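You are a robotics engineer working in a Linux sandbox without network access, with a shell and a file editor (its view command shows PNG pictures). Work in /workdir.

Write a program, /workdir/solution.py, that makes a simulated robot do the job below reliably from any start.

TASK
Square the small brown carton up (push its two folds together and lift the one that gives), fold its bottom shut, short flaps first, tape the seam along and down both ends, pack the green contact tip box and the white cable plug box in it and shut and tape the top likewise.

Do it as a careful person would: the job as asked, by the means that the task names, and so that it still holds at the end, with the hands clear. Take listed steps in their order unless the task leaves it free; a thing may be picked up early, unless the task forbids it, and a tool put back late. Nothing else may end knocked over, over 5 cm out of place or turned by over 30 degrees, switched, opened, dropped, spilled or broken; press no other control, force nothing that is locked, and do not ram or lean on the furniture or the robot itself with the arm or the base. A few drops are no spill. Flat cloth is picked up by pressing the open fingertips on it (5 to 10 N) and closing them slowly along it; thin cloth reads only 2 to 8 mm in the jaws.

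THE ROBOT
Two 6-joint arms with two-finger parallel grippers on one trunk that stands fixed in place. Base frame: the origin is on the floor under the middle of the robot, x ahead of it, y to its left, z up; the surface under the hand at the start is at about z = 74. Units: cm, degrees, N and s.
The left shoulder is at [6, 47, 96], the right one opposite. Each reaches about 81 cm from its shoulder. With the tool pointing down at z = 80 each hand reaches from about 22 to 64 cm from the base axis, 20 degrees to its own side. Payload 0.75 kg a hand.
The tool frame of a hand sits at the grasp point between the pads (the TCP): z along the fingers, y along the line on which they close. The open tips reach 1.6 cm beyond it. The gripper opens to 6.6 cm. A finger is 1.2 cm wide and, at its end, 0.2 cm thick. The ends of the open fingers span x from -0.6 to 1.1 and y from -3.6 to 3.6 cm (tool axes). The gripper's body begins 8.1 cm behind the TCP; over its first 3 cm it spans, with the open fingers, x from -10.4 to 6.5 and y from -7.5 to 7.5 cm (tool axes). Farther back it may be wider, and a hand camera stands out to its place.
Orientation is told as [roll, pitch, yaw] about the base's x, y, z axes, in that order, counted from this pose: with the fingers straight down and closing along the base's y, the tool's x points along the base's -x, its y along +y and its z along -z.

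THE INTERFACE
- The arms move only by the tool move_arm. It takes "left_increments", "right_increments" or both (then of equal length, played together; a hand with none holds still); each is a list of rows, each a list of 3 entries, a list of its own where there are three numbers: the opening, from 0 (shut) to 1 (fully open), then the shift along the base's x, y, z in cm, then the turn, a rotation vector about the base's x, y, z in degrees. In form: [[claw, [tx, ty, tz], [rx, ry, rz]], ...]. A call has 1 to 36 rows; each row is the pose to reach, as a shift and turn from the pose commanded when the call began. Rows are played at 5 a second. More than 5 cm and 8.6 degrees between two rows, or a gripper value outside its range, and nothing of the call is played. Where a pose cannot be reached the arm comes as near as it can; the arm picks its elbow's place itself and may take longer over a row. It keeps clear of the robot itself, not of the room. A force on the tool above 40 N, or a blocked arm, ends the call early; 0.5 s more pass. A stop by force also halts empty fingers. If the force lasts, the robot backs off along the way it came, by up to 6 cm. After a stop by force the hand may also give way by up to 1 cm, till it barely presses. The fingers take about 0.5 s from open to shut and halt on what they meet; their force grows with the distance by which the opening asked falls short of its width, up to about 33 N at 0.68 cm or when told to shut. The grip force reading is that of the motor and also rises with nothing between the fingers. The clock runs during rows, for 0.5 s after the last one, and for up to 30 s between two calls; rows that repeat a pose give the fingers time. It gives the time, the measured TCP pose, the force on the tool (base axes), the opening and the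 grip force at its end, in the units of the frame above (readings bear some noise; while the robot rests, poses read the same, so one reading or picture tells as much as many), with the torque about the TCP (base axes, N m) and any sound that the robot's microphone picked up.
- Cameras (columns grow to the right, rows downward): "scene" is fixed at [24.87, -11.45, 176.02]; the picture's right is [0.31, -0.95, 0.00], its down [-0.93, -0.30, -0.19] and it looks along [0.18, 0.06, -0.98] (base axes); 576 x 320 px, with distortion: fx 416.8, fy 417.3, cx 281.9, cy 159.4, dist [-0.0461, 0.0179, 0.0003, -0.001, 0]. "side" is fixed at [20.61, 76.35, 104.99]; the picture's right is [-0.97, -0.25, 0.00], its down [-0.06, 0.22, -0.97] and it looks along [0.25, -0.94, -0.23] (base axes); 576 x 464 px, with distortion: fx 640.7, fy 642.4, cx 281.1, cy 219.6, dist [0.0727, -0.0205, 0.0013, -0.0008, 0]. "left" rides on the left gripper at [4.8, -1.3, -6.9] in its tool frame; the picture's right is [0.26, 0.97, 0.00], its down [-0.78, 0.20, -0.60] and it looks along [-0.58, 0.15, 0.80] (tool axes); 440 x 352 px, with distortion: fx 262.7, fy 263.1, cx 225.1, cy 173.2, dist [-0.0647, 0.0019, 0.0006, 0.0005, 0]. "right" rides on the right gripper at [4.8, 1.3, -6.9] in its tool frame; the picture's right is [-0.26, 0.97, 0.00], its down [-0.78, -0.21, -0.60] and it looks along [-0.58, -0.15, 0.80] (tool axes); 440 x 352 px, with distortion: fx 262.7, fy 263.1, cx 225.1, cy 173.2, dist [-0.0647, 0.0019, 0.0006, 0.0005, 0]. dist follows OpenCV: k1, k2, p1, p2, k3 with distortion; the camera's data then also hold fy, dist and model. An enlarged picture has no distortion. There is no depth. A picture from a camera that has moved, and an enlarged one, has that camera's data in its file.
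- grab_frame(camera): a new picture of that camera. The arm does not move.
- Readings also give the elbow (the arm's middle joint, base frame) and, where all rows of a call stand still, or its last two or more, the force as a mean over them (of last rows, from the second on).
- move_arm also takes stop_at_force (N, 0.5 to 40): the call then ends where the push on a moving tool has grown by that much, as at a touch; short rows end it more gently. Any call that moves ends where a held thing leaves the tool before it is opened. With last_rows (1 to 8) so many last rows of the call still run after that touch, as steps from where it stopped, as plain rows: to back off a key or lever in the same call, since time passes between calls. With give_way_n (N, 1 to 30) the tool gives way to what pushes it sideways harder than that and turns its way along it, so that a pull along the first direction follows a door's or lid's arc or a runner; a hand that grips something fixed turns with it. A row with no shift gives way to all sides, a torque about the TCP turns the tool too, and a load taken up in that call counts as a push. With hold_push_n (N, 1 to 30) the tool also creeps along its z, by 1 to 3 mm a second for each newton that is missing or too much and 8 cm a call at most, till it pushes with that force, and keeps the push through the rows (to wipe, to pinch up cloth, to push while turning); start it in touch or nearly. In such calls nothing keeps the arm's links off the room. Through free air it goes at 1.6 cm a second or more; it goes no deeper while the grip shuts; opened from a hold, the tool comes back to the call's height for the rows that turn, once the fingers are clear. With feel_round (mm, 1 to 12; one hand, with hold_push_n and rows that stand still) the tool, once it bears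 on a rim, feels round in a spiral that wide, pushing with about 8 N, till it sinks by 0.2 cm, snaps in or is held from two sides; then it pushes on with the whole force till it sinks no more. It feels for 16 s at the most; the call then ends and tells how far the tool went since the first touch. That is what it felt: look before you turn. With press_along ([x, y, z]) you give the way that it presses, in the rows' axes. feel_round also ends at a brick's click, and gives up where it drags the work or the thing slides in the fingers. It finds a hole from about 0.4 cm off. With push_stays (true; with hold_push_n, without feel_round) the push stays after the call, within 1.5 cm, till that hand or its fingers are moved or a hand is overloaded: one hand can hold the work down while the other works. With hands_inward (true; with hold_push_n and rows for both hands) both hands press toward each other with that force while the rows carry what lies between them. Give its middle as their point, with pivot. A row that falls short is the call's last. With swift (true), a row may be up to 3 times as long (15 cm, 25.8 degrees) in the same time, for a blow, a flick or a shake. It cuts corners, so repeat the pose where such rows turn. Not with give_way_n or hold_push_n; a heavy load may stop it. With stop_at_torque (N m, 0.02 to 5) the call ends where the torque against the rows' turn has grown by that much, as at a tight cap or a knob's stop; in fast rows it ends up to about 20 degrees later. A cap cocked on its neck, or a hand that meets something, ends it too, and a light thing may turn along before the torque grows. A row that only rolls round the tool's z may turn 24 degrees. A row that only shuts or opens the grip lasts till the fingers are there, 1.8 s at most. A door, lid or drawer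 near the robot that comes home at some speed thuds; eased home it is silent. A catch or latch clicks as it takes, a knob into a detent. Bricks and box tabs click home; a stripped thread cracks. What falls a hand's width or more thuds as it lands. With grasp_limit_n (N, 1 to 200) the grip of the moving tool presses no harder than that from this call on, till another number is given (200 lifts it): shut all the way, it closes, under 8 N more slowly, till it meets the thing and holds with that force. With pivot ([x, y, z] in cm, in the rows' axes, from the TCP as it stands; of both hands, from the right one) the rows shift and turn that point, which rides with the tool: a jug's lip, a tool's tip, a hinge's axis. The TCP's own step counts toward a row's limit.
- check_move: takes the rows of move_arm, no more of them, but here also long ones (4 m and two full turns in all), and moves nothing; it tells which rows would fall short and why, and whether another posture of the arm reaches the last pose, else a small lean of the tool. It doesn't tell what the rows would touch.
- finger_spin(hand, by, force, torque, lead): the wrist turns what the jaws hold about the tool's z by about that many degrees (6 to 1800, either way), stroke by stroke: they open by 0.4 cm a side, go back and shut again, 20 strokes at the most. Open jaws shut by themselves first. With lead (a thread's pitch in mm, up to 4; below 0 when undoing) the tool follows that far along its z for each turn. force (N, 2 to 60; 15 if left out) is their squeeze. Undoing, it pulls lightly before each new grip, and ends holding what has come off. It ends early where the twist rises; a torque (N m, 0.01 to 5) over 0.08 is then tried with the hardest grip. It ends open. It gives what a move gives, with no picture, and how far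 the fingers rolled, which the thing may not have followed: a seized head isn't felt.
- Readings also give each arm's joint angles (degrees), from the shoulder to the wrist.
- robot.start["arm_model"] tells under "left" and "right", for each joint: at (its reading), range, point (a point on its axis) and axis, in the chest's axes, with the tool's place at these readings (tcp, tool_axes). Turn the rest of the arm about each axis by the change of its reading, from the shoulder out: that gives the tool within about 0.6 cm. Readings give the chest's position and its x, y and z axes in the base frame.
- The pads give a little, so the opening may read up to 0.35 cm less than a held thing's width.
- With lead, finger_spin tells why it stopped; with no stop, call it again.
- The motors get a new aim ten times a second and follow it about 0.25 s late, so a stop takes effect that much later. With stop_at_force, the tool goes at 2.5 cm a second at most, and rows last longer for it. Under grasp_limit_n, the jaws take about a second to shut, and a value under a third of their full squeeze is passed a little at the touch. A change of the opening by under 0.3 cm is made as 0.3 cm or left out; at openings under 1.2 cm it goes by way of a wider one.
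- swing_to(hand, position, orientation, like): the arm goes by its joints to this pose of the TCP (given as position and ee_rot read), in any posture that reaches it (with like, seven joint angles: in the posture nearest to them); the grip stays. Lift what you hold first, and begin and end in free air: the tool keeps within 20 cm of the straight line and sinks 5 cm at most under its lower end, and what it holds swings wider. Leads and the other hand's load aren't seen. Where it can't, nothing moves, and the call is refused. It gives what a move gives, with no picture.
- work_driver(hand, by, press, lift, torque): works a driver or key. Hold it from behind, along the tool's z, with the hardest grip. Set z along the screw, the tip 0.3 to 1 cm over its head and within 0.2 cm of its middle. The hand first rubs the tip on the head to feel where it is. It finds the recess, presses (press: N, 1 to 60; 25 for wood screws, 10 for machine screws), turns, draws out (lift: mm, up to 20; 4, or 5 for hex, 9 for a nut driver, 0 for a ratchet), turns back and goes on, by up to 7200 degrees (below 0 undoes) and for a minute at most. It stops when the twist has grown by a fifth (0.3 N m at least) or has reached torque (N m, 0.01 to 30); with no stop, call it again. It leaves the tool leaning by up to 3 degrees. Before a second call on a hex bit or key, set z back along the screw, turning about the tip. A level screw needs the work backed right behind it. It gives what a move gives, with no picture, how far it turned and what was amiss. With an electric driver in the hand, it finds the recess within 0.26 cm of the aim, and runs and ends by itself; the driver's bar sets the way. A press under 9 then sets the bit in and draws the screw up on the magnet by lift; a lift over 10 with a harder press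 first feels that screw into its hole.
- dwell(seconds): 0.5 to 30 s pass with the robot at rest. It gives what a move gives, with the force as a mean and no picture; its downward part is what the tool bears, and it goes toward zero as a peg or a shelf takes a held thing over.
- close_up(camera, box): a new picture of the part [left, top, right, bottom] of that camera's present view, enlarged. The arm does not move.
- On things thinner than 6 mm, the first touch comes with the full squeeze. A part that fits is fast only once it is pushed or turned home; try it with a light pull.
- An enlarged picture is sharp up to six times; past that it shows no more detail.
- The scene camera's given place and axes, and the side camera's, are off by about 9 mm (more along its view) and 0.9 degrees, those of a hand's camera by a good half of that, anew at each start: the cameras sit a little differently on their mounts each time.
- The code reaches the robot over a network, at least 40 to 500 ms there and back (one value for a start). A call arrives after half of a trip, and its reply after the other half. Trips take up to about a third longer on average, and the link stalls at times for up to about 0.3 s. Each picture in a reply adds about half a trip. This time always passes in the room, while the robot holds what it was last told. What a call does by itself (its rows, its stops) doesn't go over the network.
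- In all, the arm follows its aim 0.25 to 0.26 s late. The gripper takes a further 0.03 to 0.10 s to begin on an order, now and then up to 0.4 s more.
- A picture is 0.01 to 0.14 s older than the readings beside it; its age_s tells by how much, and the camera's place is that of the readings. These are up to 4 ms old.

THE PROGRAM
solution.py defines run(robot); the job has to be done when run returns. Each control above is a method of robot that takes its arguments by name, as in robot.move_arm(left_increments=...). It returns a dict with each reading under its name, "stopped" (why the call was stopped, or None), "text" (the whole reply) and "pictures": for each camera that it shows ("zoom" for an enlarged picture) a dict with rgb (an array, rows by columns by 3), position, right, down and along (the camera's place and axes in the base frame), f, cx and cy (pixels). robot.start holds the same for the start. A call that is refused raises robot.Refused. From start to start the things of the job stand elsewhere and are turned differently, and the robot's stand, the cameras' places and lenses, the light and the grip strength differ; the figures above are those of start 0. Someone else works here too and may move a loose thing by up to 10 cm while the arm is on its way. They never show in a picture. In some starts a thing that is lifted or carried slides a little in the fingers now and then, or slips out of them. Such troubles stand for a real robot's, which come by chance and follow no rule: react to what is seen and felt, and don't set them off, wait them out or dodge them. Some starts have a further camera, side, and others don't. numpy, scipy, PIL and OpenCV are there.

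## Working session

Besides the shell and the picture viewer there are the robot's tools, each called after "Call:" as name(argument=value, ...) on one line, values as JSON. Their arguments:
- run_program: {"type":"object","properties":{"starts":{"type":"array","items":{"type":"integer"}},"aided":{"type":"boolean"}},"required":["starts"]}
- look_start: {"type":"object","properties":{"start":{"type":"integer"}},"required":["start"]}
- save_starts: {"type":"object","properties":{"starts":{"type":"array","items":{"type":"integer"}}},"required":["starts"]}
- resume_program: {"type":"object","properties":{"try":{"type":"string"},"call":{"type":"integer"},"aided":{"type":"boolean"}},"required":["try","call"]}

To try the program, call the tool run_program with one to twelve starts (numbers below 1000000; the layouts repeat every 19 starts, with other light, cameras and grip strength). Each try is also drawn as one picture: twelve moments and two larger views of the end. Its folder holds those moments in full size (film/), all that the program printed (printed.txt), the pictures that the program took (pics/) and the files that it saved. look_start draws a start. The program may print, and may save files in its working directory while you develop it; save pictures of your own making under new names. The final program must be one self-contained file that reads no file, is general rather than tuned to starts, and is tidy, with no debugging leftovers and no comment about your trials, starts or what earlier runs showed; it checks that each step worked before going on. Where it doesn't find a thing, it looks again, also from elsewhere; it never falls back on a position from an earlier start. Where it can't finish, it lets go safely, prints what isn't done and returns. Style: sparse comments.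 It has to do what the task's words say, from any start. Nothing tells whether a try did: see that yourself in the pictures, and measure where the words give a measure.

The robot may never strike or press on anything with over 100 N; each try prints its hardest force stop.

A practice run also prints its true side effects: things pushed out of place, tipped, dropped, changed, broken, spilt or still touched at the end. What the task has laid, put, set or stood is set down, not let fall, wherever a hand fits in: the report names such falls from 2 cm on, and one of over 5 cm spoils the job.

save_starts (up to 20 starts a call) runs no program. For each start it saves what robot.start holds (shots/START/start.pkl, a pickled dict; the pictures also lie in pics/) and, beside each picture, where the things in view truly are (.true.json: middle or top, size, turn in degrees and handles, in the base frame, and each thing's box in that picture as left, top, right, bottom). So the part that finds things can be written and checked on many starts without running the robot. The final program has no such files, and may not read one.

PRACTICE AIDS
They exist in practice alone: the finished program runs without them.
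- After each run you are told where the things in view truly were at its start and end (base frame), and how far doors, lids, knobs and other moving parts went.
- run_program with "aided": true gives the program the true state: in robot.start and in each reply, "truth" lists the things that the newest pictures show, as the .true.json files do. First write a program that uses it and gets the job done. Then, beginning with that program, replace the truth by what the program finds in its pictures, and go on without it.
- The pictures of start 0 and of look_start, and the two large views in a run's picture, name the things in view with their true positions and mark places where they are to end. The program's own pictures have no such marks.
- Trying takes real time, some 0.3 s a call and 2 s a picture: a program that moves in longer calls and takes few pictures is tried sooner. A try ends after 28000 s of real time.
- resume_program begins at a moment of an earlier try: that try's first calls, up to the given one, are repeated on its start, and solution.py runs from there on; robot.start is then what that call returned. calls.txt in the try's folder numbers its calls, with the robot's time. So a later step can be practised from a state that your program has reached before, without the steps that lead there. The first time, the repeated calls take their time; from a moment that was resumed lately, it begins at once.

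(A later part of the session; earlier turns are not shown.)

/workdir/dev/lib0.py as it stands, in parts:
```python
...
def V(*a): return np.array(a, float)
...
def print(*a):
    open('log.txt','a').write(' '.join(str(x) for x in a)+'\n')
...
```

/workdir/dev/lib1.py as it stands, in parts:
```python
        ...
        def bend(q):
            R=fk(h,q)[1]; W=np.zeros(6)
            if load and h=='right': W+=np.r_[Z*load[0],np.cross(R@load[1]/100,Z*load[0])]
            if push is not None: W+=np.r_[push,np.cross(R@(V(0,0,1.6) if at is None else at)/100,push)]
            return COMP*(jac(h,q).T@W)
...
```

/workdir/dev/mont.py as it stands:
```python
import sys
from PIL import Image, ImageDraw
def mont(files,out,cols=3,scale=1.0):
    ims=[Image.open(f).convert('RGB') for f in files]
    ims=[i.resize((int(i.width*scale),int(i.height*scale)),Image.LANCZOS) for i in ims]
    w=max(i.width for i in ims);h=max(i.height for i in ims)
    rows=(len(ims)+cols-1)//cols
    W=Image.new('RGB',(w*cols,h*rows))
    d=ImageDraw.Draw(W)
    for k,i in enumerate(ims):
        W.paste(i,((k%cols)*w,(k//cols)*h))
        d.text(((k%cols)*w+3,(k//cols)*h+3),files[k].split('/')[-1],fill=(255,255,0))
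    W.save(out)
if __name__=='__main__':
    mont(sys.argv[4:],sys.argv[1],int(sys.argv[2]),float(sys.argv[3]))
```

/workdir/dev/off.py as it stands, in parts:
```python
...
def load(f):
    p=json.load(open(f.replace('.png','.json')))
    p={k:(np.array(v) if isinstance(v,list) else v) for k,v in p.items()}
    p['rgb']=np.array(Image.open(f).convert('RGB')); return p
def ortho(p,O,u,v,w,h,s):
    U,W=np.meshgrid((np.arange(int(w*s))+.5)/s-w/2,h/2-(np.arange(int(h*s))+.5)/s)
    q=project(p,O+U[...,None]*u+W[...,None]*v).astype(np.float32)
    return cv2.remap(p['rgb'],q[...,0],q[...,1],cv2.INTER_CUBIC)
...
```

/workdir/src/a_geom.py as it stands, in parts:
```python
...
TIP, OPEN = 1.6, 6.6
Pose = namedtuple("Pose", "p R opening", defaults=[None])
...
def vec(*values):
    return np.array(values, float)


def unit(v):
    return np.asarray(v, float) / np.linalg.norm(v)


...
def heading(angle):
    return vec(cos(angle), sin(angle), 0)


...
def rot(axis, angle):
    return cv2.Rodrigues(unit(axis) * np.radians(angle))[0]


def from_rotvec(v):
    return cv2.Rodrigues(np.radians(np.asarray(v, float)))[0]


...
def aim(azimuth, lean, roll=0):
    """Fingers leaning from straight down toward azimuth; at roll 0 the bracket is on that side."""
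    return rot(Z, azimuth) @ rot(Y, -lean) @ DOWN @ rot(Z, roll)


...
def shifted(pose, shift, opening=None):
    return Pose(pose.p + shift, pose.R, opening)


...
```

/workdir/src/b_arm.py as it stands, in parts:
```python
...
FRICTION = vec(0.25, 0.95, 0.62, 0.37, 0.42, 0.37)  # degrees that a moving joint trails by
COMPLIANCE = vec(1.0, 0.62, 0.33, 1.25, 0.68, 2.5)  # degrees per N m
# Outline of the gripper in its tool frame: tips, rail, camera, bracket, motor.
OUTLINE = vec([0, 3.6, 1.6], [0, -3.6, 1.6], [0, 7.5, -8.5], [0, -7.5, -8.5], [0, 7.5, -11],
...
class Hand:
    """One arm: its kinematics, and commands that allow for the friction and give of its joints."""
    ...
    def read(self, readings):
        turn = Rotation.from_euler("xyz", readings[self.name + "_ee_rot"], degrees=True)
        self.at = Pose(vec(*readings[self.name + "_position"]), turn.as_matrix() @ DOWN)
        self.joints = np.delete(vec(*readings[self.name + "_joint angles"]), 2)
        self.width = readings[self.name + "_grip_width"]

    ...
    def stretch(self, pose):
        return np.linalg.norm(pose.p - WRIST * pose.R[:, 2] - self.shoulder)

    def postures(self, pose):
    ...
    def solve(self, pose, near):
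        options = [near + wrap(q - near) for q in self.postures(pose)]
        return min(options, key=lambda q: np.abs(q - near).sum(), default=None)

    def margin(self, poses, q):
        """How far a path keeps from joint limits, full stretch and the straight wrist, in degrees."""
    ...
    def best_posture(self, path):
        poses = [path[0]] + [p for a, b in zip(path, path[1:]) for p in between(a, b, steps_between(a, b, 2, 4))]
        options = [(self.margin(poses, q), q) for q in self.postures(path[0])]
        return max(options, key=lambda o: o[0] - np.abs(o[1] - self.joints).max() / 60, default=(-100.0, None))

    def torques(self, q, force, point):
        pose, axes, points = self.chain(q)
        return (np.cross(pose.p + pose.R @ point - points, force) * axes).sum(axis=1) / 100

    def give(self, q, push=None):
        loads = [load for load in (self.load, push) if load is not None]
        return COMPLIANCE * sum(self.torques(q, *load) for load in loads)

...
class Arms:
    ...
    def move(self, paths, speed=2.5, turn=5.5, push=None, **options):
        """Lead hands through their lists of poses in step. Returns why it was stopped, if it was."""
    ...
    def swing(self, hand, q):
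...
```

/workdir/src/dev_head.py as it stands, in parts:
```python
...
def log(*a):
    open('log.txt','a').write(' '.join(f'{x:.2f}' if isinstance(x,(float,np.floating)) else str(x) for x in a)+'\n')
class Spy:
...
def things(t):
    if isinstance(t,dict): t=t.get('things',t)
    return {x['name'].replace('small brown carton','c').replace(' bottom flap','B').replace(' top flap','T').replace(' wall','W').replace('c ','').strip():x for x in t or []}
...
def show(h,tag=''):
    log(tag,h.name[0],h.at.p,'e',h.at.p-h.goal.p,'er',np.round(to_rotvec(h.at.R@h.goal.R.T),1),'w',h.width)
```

View /workdir/m1.png

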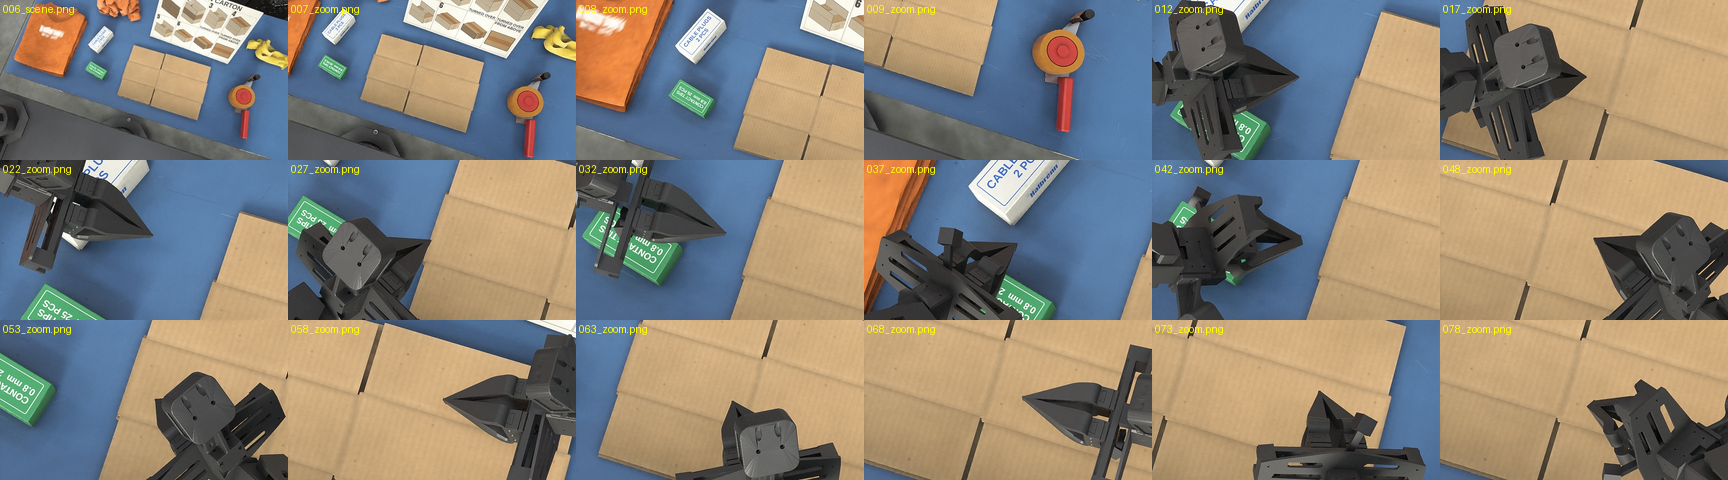

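```bash
cd /workdir; cat > /tmp/a.py <<'E'
import re,pickle
exec(open('src/a_geom.py').read()); exec(open('src/b_arm.py').read())
np.set_printoptions(precision=2, suppress=True, linewidth=200)
s=pickle.load(open('shots/0/start.pkl','rb')); H={n:Hand(n,s) for n in('left','right')}
for st in (0,11,14,8):
    T=pickle.load(open(f'runs/038_start{st}/tips.pkl','rb'))
    L=[l for l in open(f'runs/038_start{st}/log.txt') if l.startswith('   lag')]
    D=np.array([[float(x) for x in re.findall(r'-?\d+\.?\d*',l)] for l in L])
    G=np.array([H[t[0]].torques(t[3],Z,vec(0,0,-12)) for t in T])
    for hs,sl in (('L',slice(0,7)),('R',slice(7,14))):
      o=[]
      for j in (0,1,2,4):
        A=np.c_[D[sl,6+j],G[sl,j] if j else np.ones(7)]
        if abs(D[sl,6+j].mean())==1: x=np.r_[FRICTION[j],np.linalg.lstsq(A[:,1:],D[sl,j]-FRICTION[j]*A[:,0],rcond=None)[0]]
        else: x=np.linalg.lstsq(A,D[sl,j],rcond=None)[0]
        o.append(f'j{j+1} {x} r{np.std(A@x-D[sl,j]):.2f}')
      print(st,hs,' '.join(o))
    S=np.array([[float(x) for x in re.findall(r'-?\d+\.?\d*',l)] for l in open(f'runs/038_start{st}/log.txt') if l.startswith('swing')]); print('  swing j2',S[:,1])
print(G[:,1],G[:,2],G[:,4])
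E
python3 /tmp/a.py
```

```text
0 L j1 [ 0.17 -0.07] r0.07 j2 [0.95 2.32] r0.20 j3 [0.32 1.63] r0.28 j5 [0.28 5.54] r0.21
0 R j1 [0.03 0.03] r0.17 j2 [0.95 2.26] r0.11 j3 [0.47 1.22] r0.18 j5 [0.21 5.7 ] r0.20
  swing j2 [-0.17 -0.33 -2.44 -2.21 -0.24 -1.91 -0.15 -0.09 -0.13 -0.12 -1.96 -0.02 -1.78 -0.13]
11 L j1 [ 0.11 -0.07] r0.07 j2 [0.95 2.35] r0.27 j3 [0.62 0.49] r0.23 j5 [0.13 4.19] r0.17
11 R j1 [ 0.07 -0.07] r0.19 j2 [0.95 2.31] r0.16 j3 [0.52 1.17] r0.28 j5 [-0.05  3.72] r0.15
  swing j2 [-0.19 -0.24 -2.57 -2.42 -0.06 -2.13 -0.17 -0.02 -0.05 -0.04 -2.08 -0.04 -1.91 -0.05]
14 L j1 [0.11 0.08] r0.09 j2 [0.95 2.58] r0.15 j3 [0.48 0.59] r0.29 j5 [0.25 9.4 ] r0.15
14 R j1 [0.13 0.01] r0.14 j2 [0.95 2.44] r0.23 j3 [0.49 1.14] r0.21 j5 [0.38 6.83] r0.17
  swing j2 [-0.2  -0.36 -2.58 -2.34 -0.07 -2.05 -0.29 -0.02 -0.14 -0.05 -1.96 -0.14 -1.6  -0.15]
8 L j1 [ 0.18 -0.02] r0.07 j2 [0.95 2.46] r0.13 j3 [0.66 0.62] r0.21 j5 [0.26 2.96] r0.16
8 R j1 [ 0.11 -0.04] r0.16 j2 [0.95 2.68] r0.18 j3 [0.57 0.85] r0.14 j5 [0.02 0.93] r0.21
  swing j2 [-0.07 -0.33 -2.44 -2.21 -0.14 -1.91 -0.25  0.01 -0.13 -0.32 -2.06 -0.22 -1.78 -0.03]
[-0.45 -0.56 -0.5  -0.47 -0.45 -0.41 -0.45 -0.39 -0.48 -0.46 -0.39 -0.4  -0.34 -0.38] [-0.28 -0.31 -0.26 -0.32 -0.22 -0.26 -0.28 -0.26 -0.27 -0.23 -0.31 -0.19 -0.24 -0.25] [ 0.03 -0.05  0.03 -0.    0.06  0.02 -0.01  0.04  0.05  0.04 -0.02  0.06  0.05  0.03]
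```

```bash
cd /workdir; cat > /tmp/a.py <<'E'
import glob
exec(open('/workdir/dev/off.py').read())
def tr(i):
    T={}
    for f in glob.glob(f'shots/{i}/pics/000_*.true.json'):
        t=json.load(open(f)); t=t if isinstance(t,list) else t['things']
        for x in t: T[x['name']]=x
    return T
rows=[]
for i in range(19):
    p=load(f'shots/{i}/pics/000_scene.png'); im=p['rgb'].astype(float); R,G,B=im.transpose(2,0,1)
    w=(R-B)/(R+B+20)
    o=ortho(p,V(48,-15,74),-Y,X,100,40,3).reshape(-1,3).astype(float); R,G,B=o.T; w=(R-B)/(R+B+20); g=(G-(R+B)/2)/(G+20)
    f=lambda m:np.median(o[m],0).astype(int) if m.sum()>20 else np.zeros(3,int)
    cl={'tab':f(w<-.12),'car':f((w>.08)&(w<.36)&(G>B+8)),'grn':f(g>.15),'red':f(((R-G)/(R+G+20)>.25)&(G<B*1.25)),'ora':f((w>.4)&(G>B*1.4)),'arm':f((abs(w)<.06)&(G<110)&(G>5)),'wht':f((abs(w)<.06)&(G>170))}
    print(i,' '.join(f'{k}{v}{(v[0]-v[2])/(v[0]+v[2]+20):.2f}' for k,v in cl.items()))
E
python3 /tmp/a.py; python3 dev/mont.py m1.png 3 1 runs/038_start14/pics/00[789]_zoom.png runs/038_start8/pics/00[789]_zoom.png runs/038_start11/pics/00[789]_zoom.png
```

```text
0 tab[ 76 105 142]-0.28 car[204 170 125]0.23 grn[ 91 162 116]-0.11 red[201  72  66]0.47 ora[192 127  59]0.49 arm[69 68 68]0.01 wht[242 244 236]0.01
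1 tab[ 95 128 164]-0.25 car[218 179 129]0.24 grn[109 182 132]-0.09 red[227  94  85]0.43 ora[226 135  65]0.52 arm[91 90 87]0.02 wht[232 237 233]-0.00
2 tab[ 84 114 145]-0.24 car[181 149 102]0.26 grn[ 98 166 115]-0.07 red[149  53  52]0.44 ora[241 138  65]0.54 arm[72 73 69]0.02 wht[235 238 227]0.02
3 tab[106 135 167]-0.21 car[237 191 133]0.27 grn[125 194 142]-0.06 red[229  81  67]0.51 ora[244 141  65]0.54 arm[87 84 79]0.04 wht[221 234 231]-0.02
4 tab[ 82 108 141]-0.24 car[189 149 107]0.26 grn[ 90 153 108]-0.08 red[0 0 0]0.00 ora[226 124  59]0.55 arm[70 66 64]0.04 wht[233 225 219]0.03
5 tab[ 84 115 147]-0.25 car[212 179 128]0.23 grn[ 87 156 108]-0.10 red[217  80  69]0.48 ora[213 147  61]0.52 arm[68 69 66]0.01 wht[223 228 226]-0.01
6 tab[ 89 114 141]-0.21 car[209 167 114]0.28 grn[110 174 123]-0.05 red[217  92  80]0.43 ora[235 133  62]0.55 arm[70 67 64]0.04 wht[217 223 217]0.00
7 tab[100 138 174]-0.25 car[200 171 124]0.22 grn[117 200 149]-0.11 red[210  78  69]0.47 ora[200 131  59]0.51 arm[69 70 69]0.00 wht[245 254 252]-0.01
8 tab[117 161 207]-0.26 car[250 219 165]0.20 grn[141 234 183]-0.12 red[253 123 115]0.36 ora[218 127  80]0.43 arm[88 91 90]-0.01 wht[250 254 254]-0.01
9 tab[ 85 114 150]-0.25 car[200 166 121]0.23 grn[ 99 169 127]-0.11 red[206  77  69]0.46 ora[187 115  55]0.50 arm[77 76 75]0.01 wht[237 242 239]-0.00
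10 tab[105 141 177]-0.24 car[218 181 129]0.24 grn[109 158 124]-0.06 red[236  96  85]0.44 ora[246 141  65]0.55 arm[87 86 83]0.02 wht[246 251 252]-0.01
11 tab[ 77  98 125]-0.22 car[165 129  90]0.27 grn[ 88 144  85]0.02 red[193  72  62]0.48 ora[186 107  53]0.51 arm[72 68 65]0.04 wht[202 197 188]0.03
12 tab[ 94 133 176]-0.28 car[208 177 134]0.20 grn[ 90 161 120]-0.13 red[173  69  80]0.34 ora[226 135  70]0.49 arm[83 85 86]-0.02 wht[226 234 239]-0.03
13 tab[ 91 120 153]-0.23 car[202 166 118]0.25 grn[106 175 127]-0.08 red[0 0 0]0.00 ora[231 128  58]0.56 arm[77 76 74]0.02 wht[227 232 220]0.01
14 tab[143 187 238]-0.24 car[255 231 174]0.18 grn[161 246 198]-0.10 red[254 117 106]0.39 ora[254 183  98]0.42 arm[80 81 80]0.00 wht[229 242 243]-0.03
15 tab[ 74  99 128]-0.24 car[184 149 105]0.26 grn[ 97 169 120]-0.10 red[149  49  47]0.47 ora[239 133  63]0.55 arm[67 64 62]0.03 wht[242 243 235]0.01
16 tab[ 89 123 160]-0.26 car[188 157 112]0.24 grn[105 172 127]-0.09 red[0 0 0]0.00 ora[228 128  61]0.54 arm[64 65 65]-0.01 wht[228 235 231]-0.01
17 tab[ 92 120 156]-0.24 car[217 177 129]0.24 grn[110 185 136]-0.10 red[221  81  72]0.48 ora[242 143  69]0.52 arm[92 90 88]0.02 wht[242 248 249]-0.01
18 tab[ 87 116 153]-0.25 car[194 159 119]0.23 grn[100 166 126]-0.11 red[205  93  87]0.38 ora[213 119  57]0.54 arm[72 69 70]0.01 wht[219 220 222]-0.01
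```

View /workdir/m1.png

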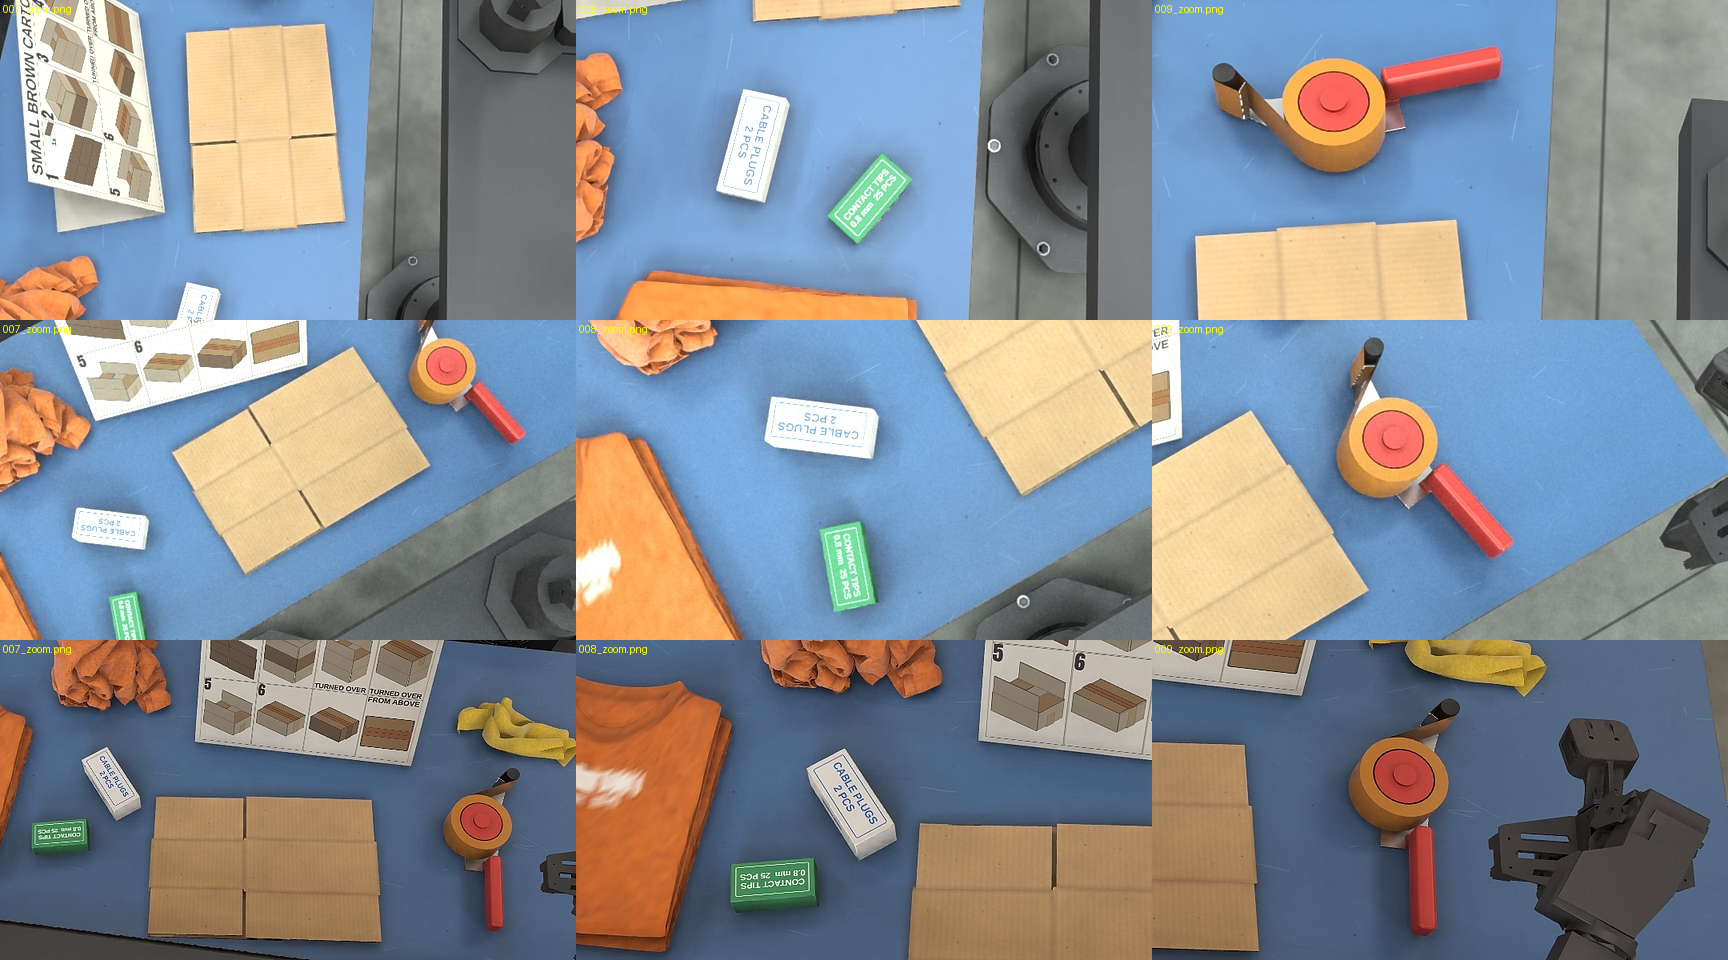

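```bash
cd /workdir/src; cat > c_eye.py <<'E'
# ---------------------------------------------------------------- seeing

class View:
    """A picture, with its camera's place corrected by a small turn and shift."""

    def __init__(self, picture, correction):
        self.picture = picture
        self.axes = from_rotvec(correction[:3]) @ np.column_stack([picture[k] for k in ("right", "down", "along")])
        self.position = picture["position"] + correction[3:]
        self.focal = vec(picture["f"], picture.get("fy") or picture["f"])
        self.middle = vec(picture["cx"], picture["cy"])
        self.bend = picture["dist"][:2] if picture.get("dist") is not None else (0, 0)
        self.size = picture["rgb"].shape[1::-1]

    def project(self, points):
        local = (points - self.position) @ self.axes
        flat = local[..., :2] / local[..., 2:]
        r2 = (flat ** 2).sum(axis=-1, keepdims=True)
        return self.middle + self.focal * flat * (1 + self.bend[0] * r2 + self.bend[1] * r2 ** 2)

    def scale(self, point):
        return self.focal[0] / ((point - self.position) @ self.axes[:, 2])

    def from_above(self, height, per_cm=4):
        """The picture laid out on a level plane, with the place of each pixel."""
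        x, y = np.meshgrid(np.arange(10, 90, 1 / per_cm), np.arange(-95, 60, 1 / per_cm), indexing="ij")
        places = np.dstack([x, y, np.full_like(x, height)])
        return Colours(cv2.remap(self.picture["rgb"], self.project(places).astype(np.float32), None, cv2.INTER_LINEAR)), places

    def fill(self, solids, fine=1):
        """Mask of convex solids, each given by its corners."""
        mask = np.zeros((self.size[1] * fine, self.size[0] * fine), np.uint8)
        for corners in solids:
            pixels = ((self.project(corners) + 0.5) * fine - 0.5) * 16
            cv2.fillConvexPoly(mask, cv2.convexHull(np.clip(pixels, -1e6, 1e6).astype(np.int32)), 1, shift=4)
        return mask


class Colours:
    def __init__(self, rgb):
        r, g, b = cv2.split(cv2.GaussianBlur(rgb.astype(np.float32), (0, 0), 0.8))
        warmth = (r - b) / (r + b + 20)
        redness = (r - g) / (r + g + 20)
        greenness = (g - np.maximum(r, b)) / (g + 20)
        self.light = np.maximum(np.maximum(r, g), b)
        self.green = greenness > 0.08
        self.blue = (warmth < -0.11) & (b > g)
        self.red = (redness > 0.18) & (g - b < 0.22 * (r - g))
        self.orange = (warmth > 0.37) & (redness > 0.1) & ~self.red
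        self.brown = (warmth > 0.09) & (warmth < 0.4) & (redness > 0.02) & ~self.red
        grey = (np.abs(warmth) < 0.11) & ~self.green
        table_light = np.median(self.light[self.blue]) if self.blue.sum() > 500 else 150
        self.white = grey & (self.light > min(0.95 * table_light, 215))
        self.dark = grey & (self.light < 0.75 * table_light)


def blobs(mask, clean=3):
    """Masks of the connected parts, largest first."""
    mask = cv2.morphologyEx(mask.astype(np.uint8), cv2.MORPH_OPEN, np.ones((clean, clean), np.uint8))
    count, labels, stats, _ = cv2.connectedComponentsWithStats(mask)
    return [labels == 1 + i for i in np.argsort(-stats[1:, cv2.CC_STAT_AREA])[:12]]


def closed(mask, size):
    return cv2.morphologyEx(mask.astype(np.uint8), cv2.MORPH_CLOSE, cv2.getStructuringElement(cv2.MORPH_ELLIPSE, (size, size))) > 0


def block(x, y, z):
    return vec(*[(i, j, k) for i in x for j in y for k in z])


def placed(solids, position, R):
    return [corners @ R.T + position for corners in solids]


def climb(score, start, steps, rounds=5):
    """Pattern search for the greatest score, with steps that halve."""
    best, steps = vec(*start), vec(*steps)
    top = score(best)
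    for _ in range(rounds):
        for _ in range(12):
            trials = [best + sign * step for step in np.diag(steps) for sign in (1, -1)]
            scores = vec(*map(score, trials))
            if scores.max() <= top:
                break
            gains = np.maximum(scores - top, 0)
            blend = best + (vec(*trials) - best).T @ gains / gains.max()
            top, best = max((score(blend), blend), (scores.max(), trials[scores.argmax()]), key=lambda o: o[0])
        steps = steps / 2
    return best, top


def fit_outline(view, evidence, model, start, steps):
    """Settings of the model whose outline holds most evidence."""
    fine = cv2.resize(evidence.astype(np.float32), None, fx=2, fy=2)

    def score(settings):
        mask = view.fill(model(settings), 2)
        return cv2.mean(fine, mask)[0] * cv2.countNonZero(mask)

    return climb(score, start, steps)[0]


def find_tip(view, pose):
    """Pixel of the shut fingers' end, and the point of the gripper that it shows."""
    tip = pose.p + TIP * pose.R[:, 2]
    expected, scale = view.project(tip), view.scale(tip)
    ahead = unit(view.project(tip + pose.R[:, 2]) - expected)
    parts = blobs(Colours(view.picture["rgb"]).dark)
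    if not parts:
        return None
    pixels = np.argwhere(parts[0])[:, ::-1]
    pixels = pixels[np.linalg.norm(pixels - expected, axis=1) < 5.5 * scale]
    if len(pixels) < 3 * scale ** 2:
        return None
    reach = (pixels - expected) @ ahead
    end = pixels[reach > reach.max() - 0.25 * scale]
    if np.ptp(end, axis=0).max() > 1.5 * scale or reach.max() > 4.5 * scale:
        return None
    found = end.mean(axis=0)
    found += ahead * (reach.max() - (found - expected) @ ahead)
    corners = tip + np.outer([-0.5, 0.7], pose.R[:, 0])
    return found, corners[np.argmax(view.project(corners) @ ahead)]


def fit_camera(sightings):
    """Correction of the overhead camera that puts the fingertips where the arms read them."""
    def misses(correction):
        views = [View(picture, correction) for picture, _, _ in sightings]
        seen = [(view.project(point) - pixel) / view.scale(point) for view, (_, pixel, point) in zip(views, sightings)]
        return np.concatenate([np.ravel(seen) / 0.25, correction / vec(0.6, 0.6, 0.6, 0.6, 0.6, 0.9)])

    fit = least_squares(misses, np.zeros(6), loss="soft_l1", f_scale=1.5)
    return fit.x, fit.fun[:-6].reshape(-1, 2) * 0.25


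E
cd ..; cat > dev/env.py <<'E'
import glob,json,pickle,re,sys
for _f in sorted(glob.glob('/workdir/src/[a-z]_*.py')): exec(open(_f).read())
from PIL import Image
np.set_printoptions(precision=2, suppress=True, linewidth=200)
def load(f):
    p=json.load(open(f.replace('.png','.json')))
    p={k:(np.array(v) if isinstance(v,list) else v) for k,v in p.items()}
    p['rgb']=np.array(Image.open(f).convert('RGB')); return p
def tr(i):
    T={}
    for f in glob.glob(f'/workdir/shots/{i%19}/pics/000_*.true.json'):
        t=json.load(open(f)); t=t if isinstance(t,list) else t['things']
        for x in t: T[x['name']]=x
    return T
def draw(view,solids,col=(255,255,0),im=None):
    im=view.picture['rgb'].copy() if im is None else im
    for c in solids: cv2.polylines(im,[cv2.convexHull((view.project(c)*16).astype(np.int32))],True,col,1,cv2.LINE_AA,4)
    return im
def sheet(ims,cols,f='/workdir/m1.png',s=1):
    ims=[cv2.resize(i,None,fx=s,fy=s,interpolation=cv2.INTER_AREA) for i in ims]
    h=max(i.shape[0] for i in ims); w=max(i.shape[1] for i in ims); W=np.zeros((h*((len(ims)+cols-1)//cols),w*cols,3),np.uint8)
    for k,i in enumerate(ims): W[k//cols*h:k//cols*h+i.shape[0],k%cols*w:k%cols*w+i.shape[1]]=i
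    cv2.imwrite(f,W[...,::-1])
S0=pickle.load(open('/workdir/shots/0/start.pkl','rb')); HL,HR=Hand('left',S0),Hand('right',S0)
E
cat > /tmp/a.py <<'E'
exec(open('/workdir/dev/env.py').read())
for st in (0,11,14,8):
    T=pickle.load(open(f'runs/038_start{st}/tips.pkl','rb')); S=[];ix=[]
    for k,(h,p,R,q,pic) in enumerate(T):
        r=find_tip(View(pic,np.zeros(6)),Pose(p,R))
        if r and k%7!=6: S.append((pic,*r)); ix.append(k)
    c,res=fit_camera(S); v=View(S[0][0],c)
    print(st,c); print(' ',' '.join(f"{k}:{(v.axes[:,:2]@r)[:2].round(1)}" for k,r in zip(ix,res)))
    t=tr(st); v=View(load(f'runs/038_start{st}/pics/008_zoom.png'),c); C=Colours(v.picture['rgb'])
    for n,m in (('green contact tip box',C.green),('white cable plug box',C.white)):
        x=t[n]; sz=vec(*x['size'])/2; md=lambda s:placed([block([-sz[0],sz[0]],[-sz[1],sz[1]],[0,2*sz[2]])],vec(s[0],s[1],74),rot(Z,s[2]))
        g=vec(*x['centre'][:2],x['yaw']); f=fit_outline(v,np.where(closed(m,15),1,np.where(C.blue,-1,0)),md,g,(1,1,5)); print('  ',n[:5],f-g)
    v=View(load(f'runs/038_start{st}/pics/007_zoom.png'),c); C=Colours(v.picture['rgb']); x=t['small brown carton']
    md=lambda s:placed([block([-12,29],[-13.5,13.5],[0,0.9])],vec(s[0],s[1],74),rot(Z,s[2]))
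    g=vec(*x['centre'][:2],x['yaw']); f=fit_outline(v,np.where(C.brown,1,np.where(C.blue,-1,-.3)),md,g,(1,1,2)); print('   flat',f-g)
E
time python3 /tmp/a.py
```

```text
0 [ 0.52  0.35 -0.25  0.36  0.15 -3.08]
  0:[ 0.1 -0.5] 1:[-0.1 -0.9] 2:[-0.2 -0.1] 3:[ 0.5 -0.7] 4:[-0.6 -0.2] 5:[0.8 0.4] 7:[0.2 0. ] 8:[-0.2  0.5] 9:[0.3 0.1] 10:[0.5 0.2] 11:[-0.2  0.2] 12:[-0.5  0.4]
   green [-0.25 -0.75 -1.61]
   white [-0.7  -1.   -1.56]
   flat [-0.5   0.56  1.  ]
11 [-0.12 -0.91  0.71 -0.17 -0.16  2.8 ]
  0:[-0.   0.3] 1:[-0.   0.3] 2:[0.1 0.1] 4:[0.2 0.3] 5:[-0.9 -0. ] 7:[ 0.2 -0.6] 9:[0.5 0.2] 10:[-2.7 -0.7] 11:[ 0.8 -0.1] 12:[-1.4 -0.5]
   green [0.31 0.26 0.77]
   white [0.62 0.12 0.62]
   flat [ 0.31 -0.8   0.08]
14 [-0.16  1.23  0.93 -0.39 -0.14 -0.6 ]
  0:[-0.1 -0. ] 1:[-0.1  1.4] 2:[-0.2 -0.2] 3:[-0.   0.1] 5:[-0.6 -0.2] 8:[0.3 0.2] 9:[ 0.2 -0. ] 10:[ 0.2 -0.1] 12:[-0.  -0.2]
   green [ 0.19 -0.14  0.87]
   white [ 0.19 -0.09  0.35]
   flat [ 0.38 -0.29  0.38]
8 [ 0.22  0.64 -2.39  0.02 -0.67 -0.39]
  0:[ 0.3 -0.3] 2:[ 0.1 -0. ] 3:[ 0.6 -0.2] 4:[ 0.6 -0.2] 5:[0.  0.8] 7:[-0.  -0.2] 8:[-1.  -0.5] 9:[0.1 0.3] 10:[ 0.  -0.6] 11:[-0.4  0. ] 12:[-1.1  0.9]
   green [ 1.1   0.75 -2.73]
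   white [ 0.88  0.   -2.19]
   flat [-0.4   0.12 -1.88]
real	0m1.183s
user	0m1.198s
sys	0m0.118s
```

```bash
cd /workdir; cat >> dev/env.py <<'E'
def truecam(st,files):
    "scene camera correction from the true places of the things"
    t=tr(st); obs=[]
    for f in files:
        pic=load(f); v=View(pic,np.zeros(6)); C=Colours(pic['rgb'])
        L=[]
        for n,m in (('green contact tip box',C.green),('white cable plug box',C.white)):
            x=t[n]; sz=vec(*x['size'])/2; L.append((x,[block([-sz[0],sz[0]],[-sz[1],sz[1]],[0,2*sz[2]])],np.where(closed(m,15),1,np.where(C.blue,-1,0))))
        if 'small brown carton' in t: L.append((t['small brown carton'],[block([-12,29.1],[-13.55,13.55],[0,0.9])],np.where(C.brown,1,np.where(C.blue,-1,-.3))))
        for x,sol,ev in L:
            md=lambda s:placed(sol,vec(s[0],s[1],74),rot(Z,s[2])); g=vec(*x['centre'][:2],x['yaw'])
            u=v.project(md(g)[0])
            if (u<0).any() or (u>v.size).any(): continue
            fi=fit_outline(v,ev,md,g,(1,1,4)); k=[0.5,0.5,0.5] if sol[0].max()<20 else None
            obs.append((pic,v.project(md(fi)[0].mean(0)),md(g)[0].mean(0)))
    def f(c): return np.r_[np.ravel([(View(p,c).project(P)-u)/View(p,c).scale(P)/.08 for p,u,P in obs]),c/vec(.6,.6,.6,.6,.6,.9)]
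    r=least_squares(f,np.zeros(6)); return r.x,np.abs(r.fun[:-6]).max()*.08,len(obs)
E
cat > /tmp/a.py <<'E'
exec(open('/workdir/dev/env.py').read())
ims=[]
for st in (0,11,14,8):
    c,e,n=truecam(st,[f'runs/038_start{st}/pics/00{k}_zoom.png' for k in (7,8)]); print(st,c,e,n)
    T=pickle.load(open(f'runs/038_start{st}/tips.pkl','rb')); o=[]
    for k,(h,p,R,q,pic) in enumerate(T):
        v=View(pic,c); r=find_tip(v,Pose(p,R))
        if r:
            P=r[1]; J=np.array([v.project(P+X)-v.project(P),v.project(P+Y)-v.project(P)]).T; d=np.linalg.solve(J,r[0]-v.project(P)); o.append(f'{k}:{d.round(1)}')
            im=pic['rgb'].copy(); cv2.circle(im,tuple(r[0].astype(int)),3,(255,0,0),-1); cv2.circle(im,tuple(v.project(P).astype(int)),3,(0,255,0),-1)
            u=v.project(P).astype(int); 
            if st in(0,11): ims.append(im[max(0,u[1]-70):u[1]+70,max(0,u[0]-70):u[0]+70])
    print(' '.join(o))
sheet(ims,9)
E
time python3 /tmp/a.py
```

```text
0 [ 0.42  0.27 -0.23  0.06  0.34 -0.17] 0.07416729319424335 5
0:[0.4 1.2] 1:[0.5 1. ] 2:[0.9 0.8] 3:[-0.1  1.3] 4:[1.  0.8] 5:[-0.4  0.5] 6:[0.6 0.7] 7:[ 0.3 -0.2] 8:[ 0.5 -0.1] 9:[ 0.4 -0.4] 10:[-0.1 -0.1] 11:[ 0.6 -0.3] 12:[ 1.  -0.8] 13:[0.7 0.1]
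11 [ 0.09 -0.92  0.42  0.52  0.08 -0.23] 0.07732660115675213 5
0:[-0.7 -0.4] 1:[-0.7  0.1] 2:[-0.9 -0.2] 4:[-0.8 -0.2] 5:[ 0.4 -0.2] 6:[0.6 0.1] 7:[-1.1  1.1] 9:[-1.6  0.5] 10:[2.5 1. ] 11:[-1.7  0.6] 12:[0.8 1.2] 13:[-0.6  1.1]
14 [-0.06  1.19  0.62 -0.57 -0.19 -0.69] 0.024126413225243806 3
0:[-0.1  0.2] 1:[-0.2 -1.4] 2:[-0.   0.3] 3:[-0.2  0.1] 5:[0.5 0.3] 6:[0.2 0. ] 8:[-0.6 -0. ] 9:[-0.6  0.2] 10:[-0.5  0.3] 12:[-0.4  0.4] 13:[-0.2  0.1]
8 [-0.5   0.64 -0.09 -0.31 -0.45 -1.05] 0.04580369748709984 4
0:[-0.9  0.1] 2:[-0.9 -0.1] 3:[-0.9 -0.1] 4:[-1.2 -0.1] 5:[-1.  -1.1] 6:[-0.6 -0.4] 7:[0.4 0.2] 8:[0.7 0.2] 9:[ 0.4 -0.2] 10:[0.  0.4] 11:[ 0.7 -0.3] 12:[ 1.9 -1. ] 13:[0.9 0.3]
real	0m1.304s
user	0m1.379s
sys	0m0.121s
```

View /workdir/m1.png

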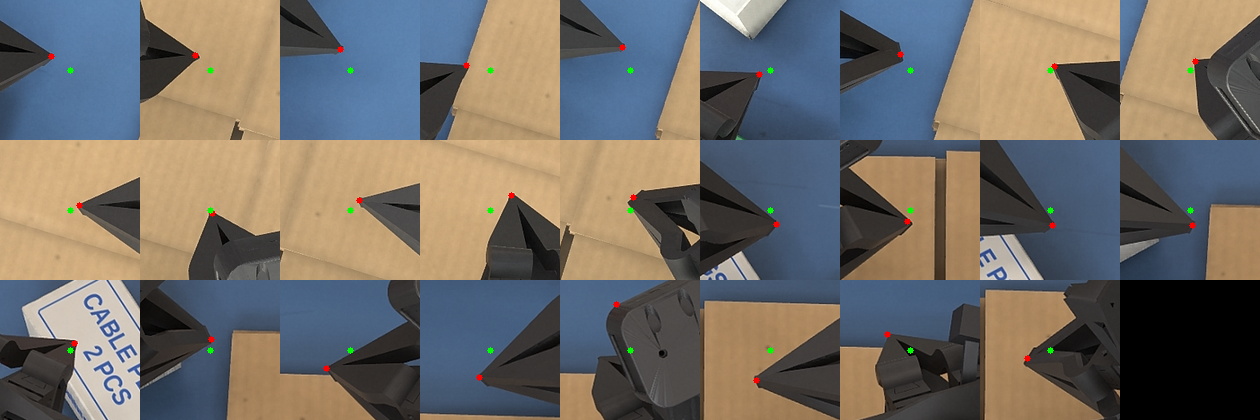

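```bash
cd /workdir/src; python3 - <<'E'
s=open('b_arm.py').read()
s=s.replace("loads = [load for load in (self.load, push) if load is not None]","loads = [load for load in (SAG, self.load, push) if load is not None]")
s=s.replace("# Outline of the gripper","SAG = (3.8 * Z, vec(0, 0, -12))\n# Outline of the gripper")
open('b_arm.py','w').write(s)
E
cat >> dev_head.py <<'E'
REC=[]
_call=Arms.call
def _call2(self,control,**kw):
    r=_call(self,control,**kw)
    for h in (self.left,self.right):
        if control=='move_arm' and h.name+'_increments' in kw and not r['stopped']:
            REC.append((self.robot.n,h.name,h.joints,h.solve(h.command,h.joints),h.q,h.lag,r[h.name+'_ft_force'],r[h.name+'_moment'],h.load is not None))
    return r
Arms.call=_call2
E
cat > /tmp/body.py <<'E'
def run(robot):
    robot=Spy(robot); A=Arms(robot); out=[]; rng=np.random.default_rng(1)
    def home(h): A.swing(h,h.best_posture([Pose(vec(24,-h.side*55,110),aim(0,10))])[1])
    for h in (A.left,A.right): A.move({h:shifted(h.goal,Z*4,OPEN)}); home(h)
    robot.grab_frame(camera='scene'); T=things(robot.truth)
    def see(h,n):
        for cam in ('scene','side',h.name):
            robot.grab_frame(camera=cam); t=things(robot.truth)
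            if n in t: out.append((h.name,h.at.p,h.at.R,h.joints,h.solve(h.command,h.joints),h.width,t[n])); return
    g=T['green contact tip box']; h=A.left; P=vec(*g['centre']); P[2]=76.3
    t=max([Pose(P,aim(g['yaw']+k,0),OPEN) for k in (0,180)],key=lambda t:-abs(h.best_posture([t])[1][5]))
    A.swing(h,h.best_posture([shifted(t,Z*12),t])[1]); A.move({h:[shifted(t,Z*4),t]},speed=1.2); show(h); A.move({h:[t._replace(opening=0)]*4}); show(h)
    A.move({h:shifted(t,Z*22)}); n=0
    while n<32 and h.width>4:
        t=Pose(vec(rng.uniform(32,52),rng.uniform(-15,22),rng.uniform(92,102)),aim(rng.uniform(-120,10),rng.uniform(0,85),rng.choice([0,0,0,90,-90,180])))
        Q=[q for q in h.postures(t) if h.margin([t],q)>8 and np.abs(q-h.joints).max()<130]
        if not Q: continue
        try: A.swing(h,Q[rng.integers(len(Q))])
        except robot.Refused: continue
        if n%2: A.move({h:shifted(t,unit(rng.normal(size=3))*1.5*(h.stretch(t)<57))}); show(h)
        see(h,'green contact tip box'); n+=1
    home(h); h=A.right
    robot.grab_frame(camera='scene'); g=things(robot.truth).get('red tape gun')
    if g:
        t=Pose(vec(*g['handles'][0][:2],76.2)+4.8*heading(g['yaw']),aim(g['yaw'],25,180),5.3)
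        A.swing(h,h.postures(shifted(t,Z*14))[0]); A.move({h:[shifted(t,Z*5,5.3),t]},speed=1.2); show(h); A.move({h:[t._replace(opening=0)]*4}); show(h)
        GT=aim(0,25,180).T; h.load=(3*Z,GT@vec(8.4,.6,.2))
        for z in (3,15,30): A.move({h:shifted(t,Z*z)}); show(h); see(h,'red tape gun')
        def gun(p,az,ph):
            s=heading(az); w=np.cross(Z,s); G=rot(w,ph)@np.column_stack([-Z,-s,w]); return Pose(p+G@vec(-18.35,3.3,-.9),G@aim(0,25,180))
        c=vec(44,-14,92.9); s=heading(118)
        ps=[gun(c+s*a+Z*z,118,ph) for a,z,ph in ((-16,0,12),(-16,-12,12),(-14,-5,12),(-13,1,12),(-6,1,15),(0,1,15),(0,-7,15),(8,-7,20),(8,1,20),(12,1,50),(13,1,70),(13,-5,70),(13,-5,40),(12,-7,50),(13,-13,70),(13,-13,40))]
        m,q=h.best_posture(ps); log(m,q); A.swing(h,q)
        for t in ps: A.move({h:t},speed=1); show(h); see(h,'red tape gun')
    pickle.dump((out,REC),open('held.pkl','wb'))
E
cat a_geom.py b_arm.py c_eye.py dev_head.py /tmp/body.py > ../solution.py
```

```text
(no output)
```

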